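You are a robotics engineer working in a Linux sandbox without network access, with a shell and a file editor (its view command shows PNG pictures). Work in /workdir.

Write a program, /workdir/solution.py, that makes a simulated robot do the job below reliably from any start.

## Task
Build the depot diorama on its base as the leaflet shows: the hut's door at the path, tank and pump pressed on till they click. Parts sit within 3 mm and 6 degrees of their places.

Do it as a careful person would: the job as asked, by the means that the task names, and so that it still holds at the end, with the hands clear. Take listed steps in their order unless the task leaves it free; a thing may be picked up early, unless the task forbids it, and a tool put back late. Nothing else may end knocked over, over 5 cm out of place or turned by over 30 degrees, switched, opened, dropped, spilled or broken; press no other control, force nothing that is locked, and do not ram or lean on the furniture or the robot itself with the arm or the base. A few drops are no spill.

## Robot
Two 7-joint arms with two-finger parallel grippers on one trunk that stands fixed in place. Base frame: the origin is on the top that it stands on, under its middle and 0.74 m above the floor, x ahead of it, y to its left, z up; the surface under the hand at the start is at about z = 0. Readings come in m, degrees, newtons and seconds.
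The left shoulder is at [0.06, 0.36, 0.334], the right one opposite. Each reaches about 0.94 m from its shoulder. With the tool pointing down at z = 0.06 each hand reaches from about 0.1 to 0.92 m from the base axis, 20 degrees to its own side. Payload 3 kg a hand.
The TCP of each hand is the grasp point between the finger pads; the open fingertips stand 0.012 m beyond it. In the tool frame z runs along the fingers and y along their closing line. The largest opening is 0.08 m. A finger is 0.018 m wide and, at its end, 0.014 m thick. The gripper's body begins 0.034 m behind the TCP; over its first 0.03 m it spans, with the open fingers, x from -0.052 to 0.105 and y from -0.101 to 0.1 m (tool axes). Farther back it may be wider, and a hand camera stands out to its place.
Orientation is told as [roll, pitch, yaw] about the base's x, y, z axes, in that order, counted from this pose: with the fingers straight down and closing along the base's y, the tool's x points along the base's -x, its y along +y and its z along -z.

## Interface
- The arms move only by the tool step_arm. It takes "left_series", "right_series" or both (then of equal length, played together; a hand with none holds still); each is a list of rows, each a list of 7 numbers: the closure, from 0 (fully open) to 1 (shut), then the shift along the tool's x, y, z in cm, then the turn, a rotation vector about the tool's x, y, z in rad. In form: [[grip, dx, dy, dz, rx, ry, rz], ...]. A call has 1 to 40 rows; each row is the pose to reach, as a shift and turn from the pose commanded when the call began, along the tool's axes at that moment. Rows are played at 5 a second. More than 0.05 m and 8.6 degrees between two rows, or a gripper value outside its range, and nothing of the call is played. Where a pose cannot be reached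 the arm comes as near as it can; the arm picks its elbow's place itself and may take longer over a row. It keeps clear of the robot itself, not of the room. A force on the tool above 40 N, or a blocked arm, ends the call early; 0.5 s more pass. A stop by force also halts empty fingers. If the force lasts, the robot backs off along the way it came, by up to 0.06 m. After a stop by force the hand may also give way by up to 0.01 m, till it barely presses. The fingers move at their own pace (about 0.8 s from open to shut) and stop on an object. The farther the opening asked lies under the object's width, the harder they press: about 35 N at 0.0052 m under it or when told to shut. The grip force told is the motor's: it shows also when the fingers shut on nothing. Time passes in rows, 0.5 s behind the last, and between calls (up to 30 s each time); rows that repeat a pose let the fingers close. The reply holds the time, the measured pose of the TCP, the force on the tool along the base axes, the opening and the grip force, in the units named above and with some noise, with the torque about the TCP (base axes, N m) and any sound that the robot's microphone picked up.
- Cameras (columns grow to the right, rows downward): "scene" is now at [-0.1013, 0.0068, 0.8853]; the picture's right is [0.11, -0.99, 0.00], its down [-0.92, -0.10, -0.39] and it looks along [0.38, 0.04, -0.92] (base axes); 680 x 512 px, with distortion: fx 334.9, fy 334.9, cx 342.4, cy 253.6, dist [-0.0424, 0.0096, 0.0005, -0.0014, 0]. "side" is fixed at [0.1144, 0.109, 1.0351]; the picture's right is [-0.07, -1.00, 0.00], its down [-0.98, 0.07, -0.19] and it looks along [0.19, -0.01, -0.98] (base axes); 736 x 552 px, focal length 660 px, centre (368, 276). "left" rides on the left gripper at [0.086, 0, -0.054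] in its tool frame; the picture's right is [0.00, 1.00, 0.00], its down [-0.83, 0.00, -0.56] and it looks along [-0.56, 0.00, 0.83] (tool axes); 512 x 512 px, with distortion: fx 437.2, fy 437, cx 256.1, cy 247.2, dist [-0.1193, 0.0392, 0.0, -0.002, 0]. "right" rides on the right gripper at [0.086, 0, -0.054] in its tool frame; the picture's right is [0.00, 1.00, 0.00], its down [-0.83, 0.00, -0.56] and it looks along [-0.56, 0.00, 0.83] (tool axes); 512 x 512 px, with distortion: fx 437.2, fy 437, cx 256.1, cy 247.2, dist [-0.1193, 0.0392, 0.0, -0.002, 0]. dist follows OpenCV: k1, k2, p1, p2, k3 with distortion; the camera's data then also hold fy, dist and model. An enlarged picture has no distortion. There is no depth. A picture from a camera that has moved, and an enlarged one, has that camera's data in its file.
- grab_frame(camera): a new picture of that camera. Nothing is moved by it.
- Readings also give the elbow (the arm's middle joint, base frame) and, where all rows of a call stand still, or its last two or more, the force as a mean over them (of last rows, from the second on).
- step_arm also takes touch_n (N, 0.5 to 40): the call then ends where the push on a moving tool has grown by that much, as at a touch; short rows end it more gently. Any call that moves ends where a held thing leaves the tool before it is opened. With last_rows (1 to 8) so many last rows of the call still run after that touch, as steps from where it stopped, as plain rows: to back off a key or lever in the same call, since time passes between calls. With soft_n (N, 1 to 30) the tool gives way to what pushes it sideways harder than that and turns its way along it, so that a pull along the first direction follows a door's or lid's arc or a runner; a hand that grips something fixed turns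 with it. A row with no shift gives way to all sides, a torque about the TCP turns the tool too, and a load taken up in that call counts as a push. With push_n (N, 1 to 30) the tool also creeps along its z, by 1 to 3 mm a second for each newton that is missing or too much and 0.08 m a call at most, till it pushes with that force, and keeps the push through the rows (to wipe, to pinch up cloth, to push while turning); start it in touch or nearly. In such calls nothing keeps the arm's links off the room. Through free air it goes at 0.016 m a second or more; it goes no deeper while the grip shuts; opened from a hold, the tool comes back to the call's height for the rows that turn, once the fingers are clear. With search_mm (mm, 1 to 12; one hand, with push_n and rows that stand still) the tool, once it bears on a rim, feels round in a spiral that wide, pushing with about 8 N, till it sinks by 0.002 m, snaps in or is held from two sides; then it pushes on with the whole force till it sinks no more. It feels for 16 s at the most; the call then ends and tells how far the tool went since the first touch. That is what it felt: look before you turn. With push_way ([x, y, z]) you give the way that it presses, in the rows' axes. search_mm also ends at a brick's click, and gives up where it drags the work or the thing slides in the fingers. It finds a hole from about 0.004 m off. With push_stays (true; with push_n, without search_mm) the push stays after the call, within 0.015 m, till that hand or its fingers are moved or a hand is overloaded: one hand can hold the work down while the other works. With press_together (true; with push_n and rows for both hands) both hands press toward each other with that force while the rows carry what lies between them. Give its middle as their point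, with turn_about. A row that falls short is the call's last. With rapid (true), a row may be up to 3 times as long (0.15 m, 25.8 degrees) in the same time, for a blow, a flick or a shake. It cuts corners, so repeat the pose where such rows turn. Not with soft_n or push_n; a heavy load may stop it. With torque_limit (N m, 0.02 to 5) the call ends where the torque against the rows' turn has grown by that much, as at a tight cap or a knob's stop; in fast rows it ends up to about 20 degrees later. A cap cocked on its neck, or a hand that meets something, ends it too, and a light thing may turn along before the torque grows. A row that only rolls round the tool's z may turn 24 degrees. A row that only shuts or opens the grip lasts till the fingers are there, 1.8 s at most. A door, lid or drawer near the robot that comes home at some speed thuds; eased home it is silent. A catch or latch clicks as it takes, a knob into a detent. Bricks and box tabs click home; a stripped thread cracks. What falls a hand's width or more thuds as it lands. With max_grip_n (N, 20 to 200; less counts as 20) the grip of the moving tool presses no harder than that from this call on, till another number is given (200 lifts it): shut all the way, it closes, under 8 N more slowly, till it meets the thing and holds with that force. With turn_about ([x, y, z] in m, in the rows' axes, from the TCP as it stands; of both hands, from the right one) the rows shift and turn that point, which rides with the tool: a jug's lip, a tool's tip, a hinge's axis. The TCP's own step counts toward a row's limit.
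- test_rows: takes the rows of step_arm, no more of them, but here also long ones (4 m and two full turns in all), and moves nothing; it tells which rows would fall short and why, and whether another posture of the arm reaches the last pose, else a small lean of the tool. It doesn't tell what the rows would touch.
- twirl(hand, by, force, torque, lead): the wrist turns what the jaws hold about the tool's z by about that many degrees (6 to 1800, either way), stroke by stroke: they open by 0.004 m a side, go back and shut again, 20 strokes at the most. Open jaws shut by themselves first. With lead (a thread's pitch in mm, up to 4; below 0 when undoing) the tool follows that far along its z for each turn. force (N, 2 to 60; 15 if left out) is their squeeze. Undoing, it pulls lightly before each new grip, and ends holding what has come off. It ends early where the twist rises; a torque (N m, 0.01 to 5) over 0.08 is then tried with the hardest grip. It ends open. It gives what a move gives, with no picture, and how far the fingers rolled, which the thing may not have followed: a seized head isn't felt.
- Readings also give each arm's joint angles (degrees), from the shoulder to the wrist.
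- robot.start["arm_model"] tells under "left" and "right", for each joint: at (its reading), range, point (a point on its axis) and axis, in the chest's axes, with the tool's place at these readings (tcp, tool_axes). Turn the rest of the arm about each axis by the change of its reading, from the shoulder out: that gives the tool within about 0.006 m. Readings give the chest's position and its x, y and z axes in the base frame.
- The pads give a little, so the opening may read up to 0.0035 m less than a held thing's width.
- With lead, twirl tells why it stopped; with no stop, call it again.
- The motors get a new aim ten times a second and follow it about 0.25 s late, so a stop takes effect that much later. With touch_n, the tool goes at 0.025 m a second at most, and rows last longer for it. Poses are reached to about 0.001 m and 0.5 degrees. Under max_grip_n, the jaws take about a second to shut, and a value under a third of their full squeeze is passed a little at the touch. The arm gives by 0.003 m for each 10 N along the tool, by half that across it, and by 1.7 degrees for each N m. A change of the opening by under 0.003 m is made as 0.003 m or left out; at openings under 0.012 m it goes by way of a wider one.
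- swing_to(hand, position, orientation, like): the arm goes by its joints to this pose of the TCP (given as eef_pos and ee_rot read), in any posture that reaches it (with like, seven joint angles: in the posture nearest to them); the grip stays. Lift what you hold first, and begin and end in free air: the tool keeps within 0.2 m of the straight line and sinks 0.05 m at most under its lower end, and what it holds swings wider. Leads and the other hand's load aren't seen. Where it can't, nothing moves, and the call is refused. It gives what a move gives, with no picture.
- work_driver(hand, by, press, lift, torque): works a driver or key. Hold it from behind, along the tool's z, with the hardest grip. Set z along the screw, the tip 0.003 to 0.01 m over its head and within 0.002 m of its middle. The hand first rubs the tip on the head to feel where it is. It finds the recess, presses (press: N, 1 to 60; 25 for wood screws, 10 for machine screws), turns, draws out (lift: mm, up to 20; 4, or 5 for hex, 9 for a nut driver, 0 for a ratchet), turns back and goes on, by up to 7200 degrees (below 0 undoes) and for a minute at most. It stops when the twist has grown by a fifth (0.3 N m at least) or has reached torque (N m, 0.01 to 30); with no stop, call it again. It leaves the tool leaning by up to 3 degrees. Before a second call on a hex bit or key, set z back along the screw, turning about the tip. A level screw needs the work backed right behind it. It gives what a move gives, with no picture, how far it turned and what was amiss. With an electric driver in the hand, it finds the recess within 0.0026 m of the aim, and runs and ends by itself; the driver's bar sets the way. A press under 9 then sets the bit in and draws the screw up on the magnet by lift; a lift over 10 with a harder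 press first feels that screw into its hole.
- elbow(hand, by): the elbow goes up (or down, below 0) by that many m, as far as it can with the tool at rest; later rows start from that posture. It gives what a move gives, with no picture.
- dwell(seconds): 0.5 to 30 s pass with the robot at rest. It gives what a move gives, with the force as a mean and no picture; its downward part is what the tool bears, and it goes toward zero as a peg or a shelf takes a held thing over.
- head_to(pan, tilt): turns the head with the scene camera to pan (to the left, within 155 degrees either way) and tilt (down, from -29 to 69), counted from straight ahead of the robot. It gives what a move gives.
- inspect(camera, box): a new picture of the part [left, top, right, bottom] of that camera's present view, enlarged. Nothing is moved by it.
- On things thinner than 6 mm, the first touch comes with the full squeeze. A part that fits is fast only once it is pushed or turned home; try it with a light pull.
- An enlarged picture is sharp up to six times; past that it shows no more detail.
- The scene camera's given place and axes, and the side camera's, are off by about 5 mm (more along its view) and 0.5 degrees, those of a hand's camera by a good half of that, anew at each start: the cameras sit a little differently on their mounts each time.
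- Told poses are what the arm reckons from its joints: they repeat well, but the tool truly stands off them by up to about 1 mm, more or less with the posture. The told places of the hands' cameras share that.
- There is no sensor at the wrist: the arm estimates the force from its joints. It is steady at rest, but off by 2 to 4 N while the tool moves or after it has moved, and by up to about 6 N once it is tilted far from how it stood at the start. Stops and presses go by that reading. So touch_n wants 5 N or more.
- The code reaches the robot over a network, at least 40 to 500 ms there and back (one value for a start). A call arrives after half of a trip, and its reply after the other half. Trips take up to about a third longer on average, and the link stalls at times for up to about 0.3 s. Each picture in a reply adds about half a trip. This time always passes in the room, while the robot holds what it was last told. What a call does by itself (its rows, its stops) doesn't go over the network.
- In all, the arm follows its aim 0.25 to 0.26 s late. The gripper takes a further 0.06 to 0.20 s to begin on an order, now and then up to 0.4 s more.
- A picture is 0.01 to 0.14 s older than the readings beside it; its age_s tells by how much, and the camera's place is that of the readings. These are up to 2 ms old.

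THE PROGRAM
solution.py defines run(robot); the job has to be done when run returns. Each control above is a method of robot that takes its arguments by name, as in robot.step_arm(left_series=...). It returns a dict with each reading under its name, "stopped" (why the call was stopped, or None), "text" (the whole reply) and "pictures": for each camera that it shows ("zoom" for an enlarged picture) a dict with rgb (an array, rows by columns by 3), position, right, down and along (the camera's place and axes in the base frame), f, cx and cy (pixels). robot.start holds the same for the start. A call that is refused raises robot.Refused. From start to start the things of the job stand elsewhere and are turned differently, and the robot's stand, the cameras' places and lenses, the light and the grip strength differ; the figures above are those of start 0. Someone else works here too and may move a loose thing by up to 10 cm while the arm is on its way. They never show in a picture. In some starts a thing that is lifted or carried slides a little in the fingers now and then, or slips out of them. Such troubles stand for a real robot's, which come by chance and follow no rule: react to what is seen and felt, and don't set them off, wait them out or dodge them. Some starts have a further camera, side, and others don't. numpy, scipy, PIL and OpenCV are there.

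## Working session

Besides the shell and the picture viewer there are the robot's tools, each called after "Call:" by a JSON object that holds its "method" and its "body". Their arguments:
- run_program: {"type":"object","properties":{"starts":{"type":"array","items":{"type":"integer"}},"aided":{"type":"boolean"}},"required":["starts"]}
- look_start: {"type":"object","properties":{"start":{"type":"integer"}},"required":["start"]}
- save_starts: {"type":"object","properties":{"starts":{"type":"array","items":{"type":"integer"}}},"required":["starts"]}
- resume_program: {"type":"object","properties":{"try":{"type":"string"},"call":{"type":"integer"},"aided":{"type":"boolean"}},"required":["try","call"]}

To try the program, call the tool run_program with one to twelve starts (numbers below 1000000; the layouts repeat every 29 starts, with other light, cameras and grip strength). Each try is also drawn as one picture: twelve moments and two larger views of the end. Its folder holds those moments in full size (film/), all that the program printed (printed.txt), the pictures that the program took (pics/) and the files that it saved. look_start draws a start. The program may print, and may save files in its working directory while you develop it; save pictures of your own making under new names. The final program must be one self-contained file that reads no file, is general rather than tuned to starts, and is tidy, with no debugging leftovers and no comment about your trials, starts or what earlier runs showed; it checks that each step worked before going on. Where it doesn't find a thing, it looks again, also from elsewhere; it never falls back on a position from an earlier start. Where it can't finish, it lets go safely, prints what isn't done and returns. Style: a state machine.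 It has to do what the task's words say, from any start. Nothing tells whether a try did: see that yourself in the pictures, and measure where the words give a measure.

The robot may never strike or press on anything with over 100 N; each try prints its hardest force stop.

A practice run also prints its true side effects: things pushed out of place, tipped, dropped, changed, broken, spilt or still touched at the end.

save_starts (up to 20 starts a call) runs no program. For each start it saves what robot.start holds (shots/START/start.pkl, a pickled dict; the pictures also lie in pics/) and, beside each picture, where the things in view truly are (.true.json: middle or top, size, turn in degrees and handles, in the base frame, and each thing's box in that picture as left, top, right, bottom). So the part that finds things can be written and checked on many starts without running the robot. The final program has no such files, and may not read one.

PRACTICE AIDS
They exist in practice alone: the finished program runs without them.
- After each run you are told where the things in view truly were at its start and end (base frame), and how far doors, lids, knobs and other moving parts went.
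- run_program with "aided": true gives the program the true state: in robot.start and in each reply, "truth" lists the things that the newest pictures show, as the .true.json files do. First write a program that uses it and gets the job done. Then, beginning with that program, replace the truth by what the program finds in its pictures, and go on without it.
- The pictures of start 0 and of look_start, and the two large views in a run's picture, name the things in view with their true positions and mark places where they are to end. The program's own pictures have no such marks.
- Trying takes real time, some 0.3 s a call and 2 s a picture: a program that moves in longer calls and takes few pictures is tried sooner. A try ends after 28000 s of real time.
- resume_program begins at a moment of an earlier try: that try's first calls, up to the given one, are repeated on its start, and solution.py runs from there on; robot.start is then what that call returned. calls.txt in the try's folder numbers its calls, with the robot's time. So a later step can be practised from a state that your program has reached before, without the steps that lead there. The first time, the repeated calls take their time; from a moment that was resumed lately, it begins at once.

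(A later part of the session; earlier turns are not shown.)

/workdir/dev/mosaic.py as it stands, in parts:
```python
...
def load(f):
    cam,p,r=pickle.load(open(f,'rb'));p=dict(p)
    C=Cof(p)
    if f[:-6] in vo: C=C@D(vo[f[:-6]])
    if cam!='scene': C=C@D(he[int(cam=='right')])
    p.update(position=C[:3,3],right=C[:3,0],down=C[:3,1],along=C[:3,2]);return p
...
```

View /tmp/m1.png

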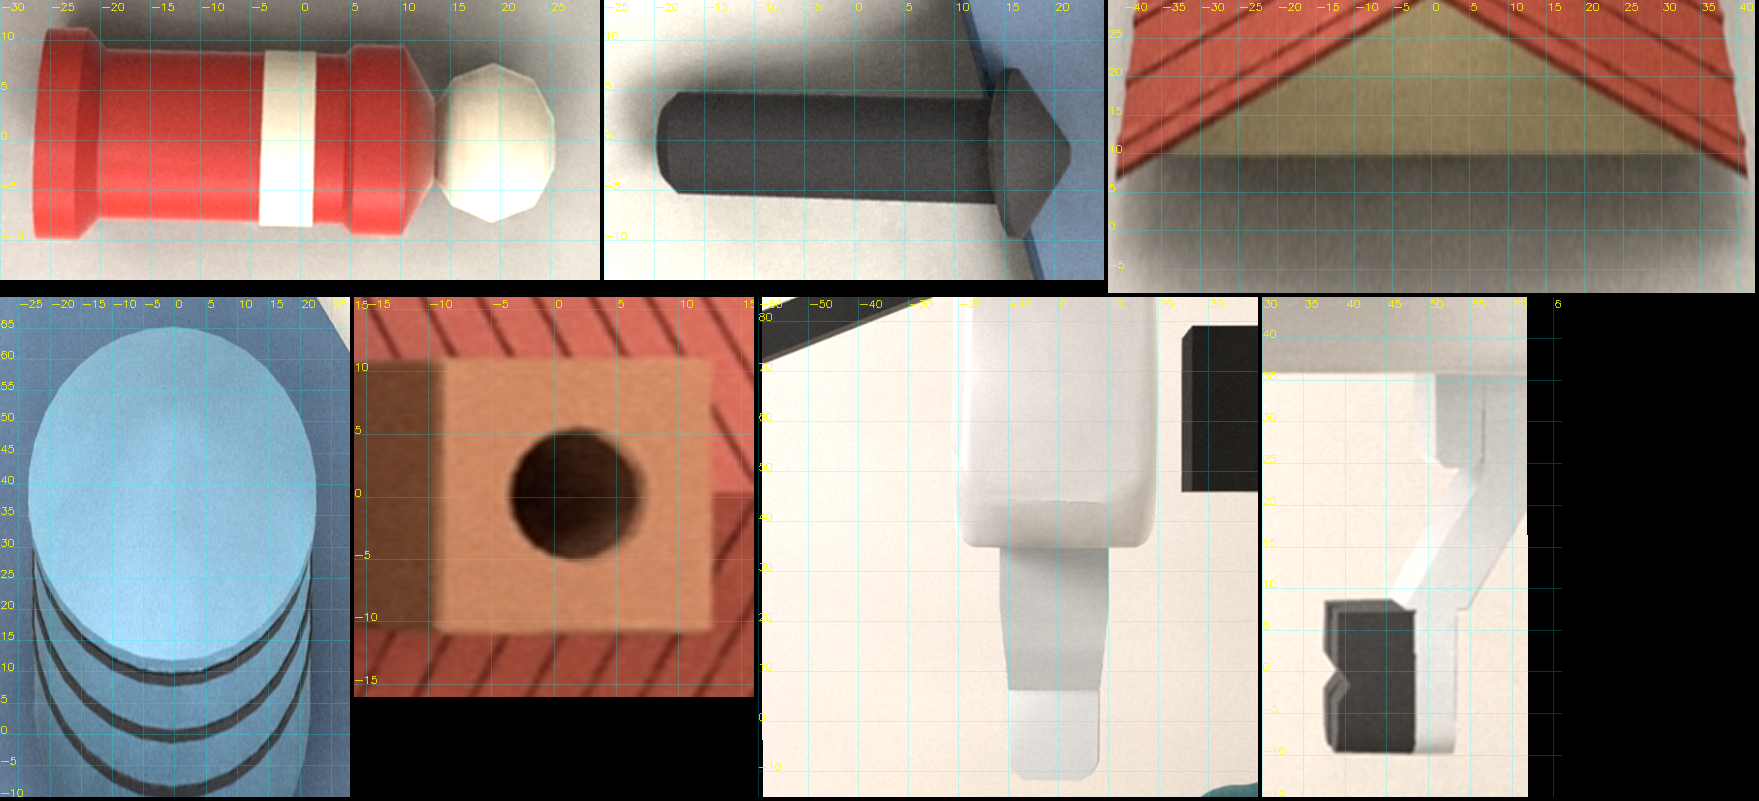

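View /tmp/m2.png

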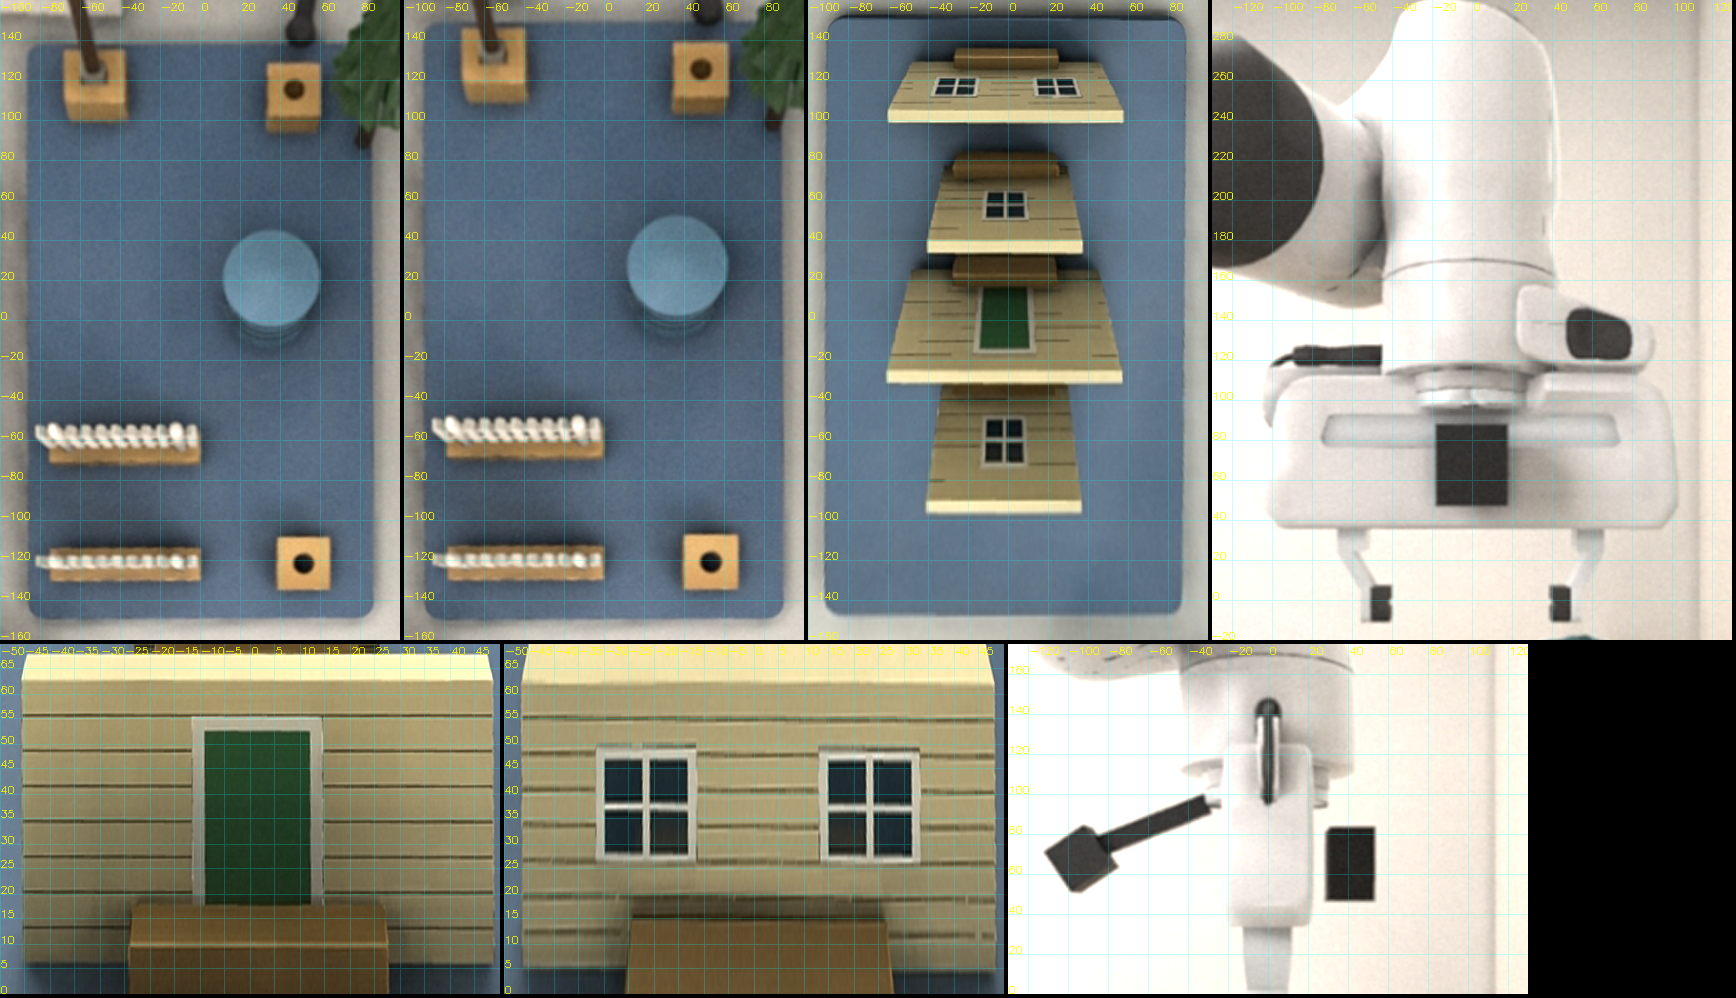

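```bash
cd /workdir
mkdir -p src; cat > src/a_head.py <<'E'
"""Builds the depot diorama in the order of its leaflet.

The kit is found in the head and hand cameras by matching solid models of its
parts. Each part is picked, measured in the hand, aimed at its seat by sight
and eased home by touch. A state machine (class Builder) runs the steps and
checks each of them.
"""
import itertools

import cv2
import numpy as np
from scipy.optimize import least_squares
from scipy.spatial import ConvexHull, cKDTree
from scipy.spatial.transform import Rotation

MM = 0.001
HANDS = ('left', 'right')
X, Y, Z = np.eye(3)


# ---------------------------------------------------------------- geometry

def unit(v):
    v = np.asarray(v, float)
    return v / (np.linalg.norm(v, axis=-1, keepdims=True) + 1e-12)


def frame(rot=None, at=(0, 0, 0)):
    pose = np.eye(4)
    if rot is not None:
        pose[:3, :3] = rot
    pose[:3, 3] = at
    return pose


def shift(x=0.0, y=0.0, z=0.0):
    return frame(at=(x, y, z))


def turn(axis, degrees):
    return frame(cv2.Rodrigues(unit(axis) * np.radians(degrees))[0])


def inverse(pose):
    return frame(pose[:3, :3].T, -pose[:3, :3].T @ pose[:3, 3])


def apply(pose, points):
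    return np.asarray(points) @ pose[:3, :3].T + pose[:3, 3]


def from_twist(v):
    return frame(cv2.Rodrigues(np.array(v[3:6], float))[0], v[:3])


def to_twist(pose):
    return np.r_[pose[:3, 3], Rotation.from_matrix(pose[:3, :3]).as_rotvec()]


def gap(a, b):
    """Distance (m) and angle (degrees) between two poses."""
    v = to_twist(inverse(a) @ b)
    return np.linalg.norm(v[:3]), np.degrees(np.linalg.norm(v[3:]))


def blend(a, b, share):
    return a @ from_twist(to_twist(inverse(a) @ b) * share)


def angle_between(u, v):
    return np.degrees(np.arccos(np.clip(unit(u) @ unit(v), -1, 1)))


def swing_onto(u, v):
    """The smallest turn that takes direction u to direction v."""
    axis = np.cross(unit(u), unit(v))
    if np.linalg.norm(axis) < 1e-9:
        axis = np.cross(u, X if abs(unit(u)[0]) < 0.9 else Y)
    return turn(axis, angle_between(u, v))


def about(point, rotation):
    return frame(at=point) @ rotation @ frame(at=-np.asarray(point))


def other(hand):
    return HANDS[1 - HANDS.index(hand)]
E
cat > dev/greens.py <<'E'
import numpy as np,cv2
M=np.nan_to_num(np.load('dev/mosaic.npy'))
L=np.log(cv2.GaussianBlur(M,(0,0),1)+3)
m=((L[...,1]-L[...,0])>0.02)&((L[...,1]-L[...,2])>0.3)
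for c in cv2.findContours(m.astype(np.uint8),cv2.RETR_EXTERNAL,cv2.CHAIN_APPROX_NONE)[0]:
    if len(c)<200: continue
    p=cv2.approxPolyDP(c,1.6,True)[:,0].astype(float)
    P=np.c_[-150+(p[:,0]+.5)*.2+2.2,110-(p[:,1]+.5)*.2+.4]
    P+=0.1*(P-P.mean(0))/np.linalg.norm(P-P.mean(0),axis=1)[:,None]
    print(' '.join(f'{a:.1f} {b:.1f}' for a,b in P))
# stones
g=L[:,int((150-64)/.2)-20:int((150-64)/.2)+20,2].mean(1);d=np.gradient(g)
print([round(110-(i+.5)*.2+.4,1) for i in range(1,len(d)-1) if abs(d[i])>.04 and abs(d[i])>=abs(d[i-1]) and abs(d[i])>abs(d[i+1])])
for y in (-30,-86,40,-20):
    g=L[int((110-y)/.2)-8:int((110-y)/.2)+8,:,2].mean(0);d=np.gradient(g)
    print(y,[round(-150+(i+.5)*.2+2.2,1) for i in range(1,len(d)-1) if abs(d[i])>.04 and abs(d[i])>=abs(d[i-1]) and abs(d[i])>abs(d[i+1])])
# colours relative to the table
R='runs/007_start0/'
def col(f,u,v,r=4):
    im=cv2.imread(R+f+'.png')[...,::-1];u,v=int(u*512/480),int(v*512/480);return np.median(im[v-r:v+r+1,u-r:u+r+1].reshape(-1,3),0)
for n,a in dict(table=('pump2',240,420),table2=('roof1',60,380),roof=('roof1',300,150),roof2=('roof1',150,150),gable=('roof1',230,75),chimtop=('roof1',210,305),chimside=('roof1',230,245),pipe=('pipe1',220,220),
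  trtop=('trestle3',180,250),trside=('trestle0',230,280),pin=('trestle3',232,250,2),red=('pump2',140,230),cream=('pump2',345,220),board=('tank2',60,420),board2=('pole3',150,100),tank=('tank2',230,230),tankside=('tank1',230,75),
  holder=('pole3',255,203,2),holderside=('fence0',230,150),fence=('fence0',228,225,2),fencetop=('fence2',233,165,2),tree=('tree2',260,200),pole=('pole0',235,250,2),foot=('pole0',235,120,1),
  ground=('pole1',400,310),green=('pole1',385,250),plinth=('pole1',400,186,2),pad=('pole3f',40,410),Lwall=('door1',120,260,1),Lwalltop=('door1',230,308,2),Ldoor=('door1',232,240),Lglass=('end1',210,235),Lboard=('door1',40,420),Ltable=('window1',240,50),Lpad=('walls0',40,400)).items(): print(n,col(*a),end='; ')
print()
for n,(x,y) in dict(ground=(60,-50),green=(100,-30),slab=(-80,50),stone=(-64,-58),table=(146,-105),post=(-14,6)).items(): print(n,M[int((110-y)/.2),int((150+x)/.2)].round(),end='; ')
E
python3 dev/greens.py
```

```text
-38.8 -83.1 -38.6 -84.7 -35.2 -90.9 -33.4 -92.3 -22.0 -94.7 -7.6 -95.0 8.1 -95.8 20.0 -93.0 34.4 -91.9 39.6 -87.9 41.8 -83.7 40.6 -80.3 33.2 -77.7 34.8 -79.5 35.6 -82.1 35.0 -84.1 33.0 -86.5 30.6 -87.3 29.2 -87.1 27.4 -86.3 25.8 -84.7 25.2 -81.5 26.4 -78.9 27.8 -77.7 31.0 -76.9 9.1 -72.6 -7.0 -72.2 -31.2 -76.9 -37.4 -80.1 -38.2 -80.9
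133.6 -84.1 133.0 -83.3 124.4 -78.7 125.4 -81.3 124.8 -84.5 123.4 -86.1 121.8 -86.9 119.8 -87.1 118.6 -86.7 116.2 -84.9 115.4 -81.9 116.2 -79.3 117.8 -77.7 120.2 -76.7 98.9 -71.8 72.8 -73.9 56.4 -76.1 50.2 -78.9 48.6 -80.1 49.8 -84.3 56.8 -91.7 71.2 -93.1 83.2 -95.2 95.3 -96.0 102.9 -95.8 112.6 -94.8
-115.9 -22.8 -120.9 -25.0 -126.1 -26.2 -128.3 -28.6 -131.3 -33.0 -134.0 -40.0 -136.0 -47.8 -133.2 -56.5 -126.8 -69.4 -119.9 -74.2 -126.0 -76.6 -128.0 -78.0 -128.8 -80.6 -131.8 -84.2 -129.7 -87.8 -126.3 -91.2 -115.7 -94.8 -109.3 -94.8 -101.9 -93.2 -95.6 -88.2 -92.2 -84.6 -92.0 -83.8 -93.8 -80.4 -102.2 -75.4 -109.9 -74.8 -112.7 -74.2 -113.3 -73.6 -110.0 -70.4 -106.2 -63.5 -101.8 -57.7 -102.8 -47.8 -102.5 -39.2 -104.9 -31.6 -108.7 -25.2 -110.1 -24.2 -114.3 -22.8
111.3 26.8 95.3 23.8 90.2 13.0 83.4 5.2 83.0 0.5 83.0 -20.7 89.2 -30.4 96.7 -38.4 102.3 -43.0 104.3 -44.2 113.1 -45.2 120.3 -37.6 129.4 -32.0 133.8 -20.7 135.4 -7.7 131.8 4.0 129.2 16.2 119.9 19.8 113.1 26.6
114.9 93.6 109.1 93.0 103.8 91.2 101.4 90.0 96.8 86.3 91.8 79.9 91.8 71.9 96.8 61.0 102.1 53.0 116.3 50.4 122.3 53.6 132.0 64.2 132.0 66.0 130.8 72.3 130.8 79.5 128.2 84.9 127.0 86.2 121.4 89.4 116.5 93.2
6.1 95.4 0.7 92.8 -2.4 88.6 -3.4 80.5 -4.6 76.9 -4.8 69.7 -4.0 68.4 -3.0 64.0 -2.2 63.0 5.7 58.0 10.9 57.2 14.7 60.8 18.0 63.0 19.8 65.8 21.0 69.5 20.4 82.3 18.2 87.6 15.5 91.2 12.9 93.8 10.3 95.6
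[73.3, 11.1, 3.3, -8.1, -10.7, -22.1, -24.9, -36.1, -38.9, -50.3, -52.9, -64.3, -66.9, -78.3, -80.9, -92.3, -99.7]
-30 [-137.1, -121.9, -109.9, -73.1, -50.9, 10.1, 46.5, 130.5]
-86 [-137.1, -73.1, -50.9, -38.5, -27.7, -23.7, 28.3, 32.3, 62.3, 66.1, 118.1, 122.1]
40 [-137.1, -109.1, -14.7, 42.3, 48.1, 76.3, 82.1]
-20 [-137.1, -73.1, -50.9, 10.1, 46.5, 82.9, 134.1]
table [141. 138. 131.]; table2 [115. 112. 107.]; roof [99. 49. 40.]; roof2 [85. 39. 30.]; gable [80. 70. 51.]; chimtop [114.  75.  55.]; chimside [58. 35. 23.]; pipe [31. 30. 30.]; trtop [56. 45. 36.]; trside [37. 27. 18.]; pin [84. 80. 76.]; red [118.  41.  35.]; cream [152. 141. 123.]; board [45. 56. 68.]; board2 [56. 68. 81.]; tank [ 70.  91. 104.]; tankside [36. 50. 60.]; holder [129. 100.  63.]; holderside [48. 37. 21.]; fence [85. 81. 74.]; fencetop [162. 154. 141.]; tree [33. 50. 31.]; pole [45. 33. 24.]; foot [74. 67. 58.]; ground [121.  99.  67.]; green [68. 83. 44.]; plinth [30. 22. 17.]; pad [38. 36. 35.]; Lwall [114. 104.  74.]; Lwalltop [174. 163. 124.]; Ldoor [23. 40. 24.]; Lglass [10. 16. 19.]; Lboard [ 75.  90. 104.]; Ltable [115. 114. 107.]; Lpad [46. 45. 43.]; 
ground [120. 102.  74.]; green [72. 86. 49.]; slab [124. 120. 106.]; stone [136. 132. 117.]; table [104. 104.  98.]; post [46. 35. 23.]; 
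```

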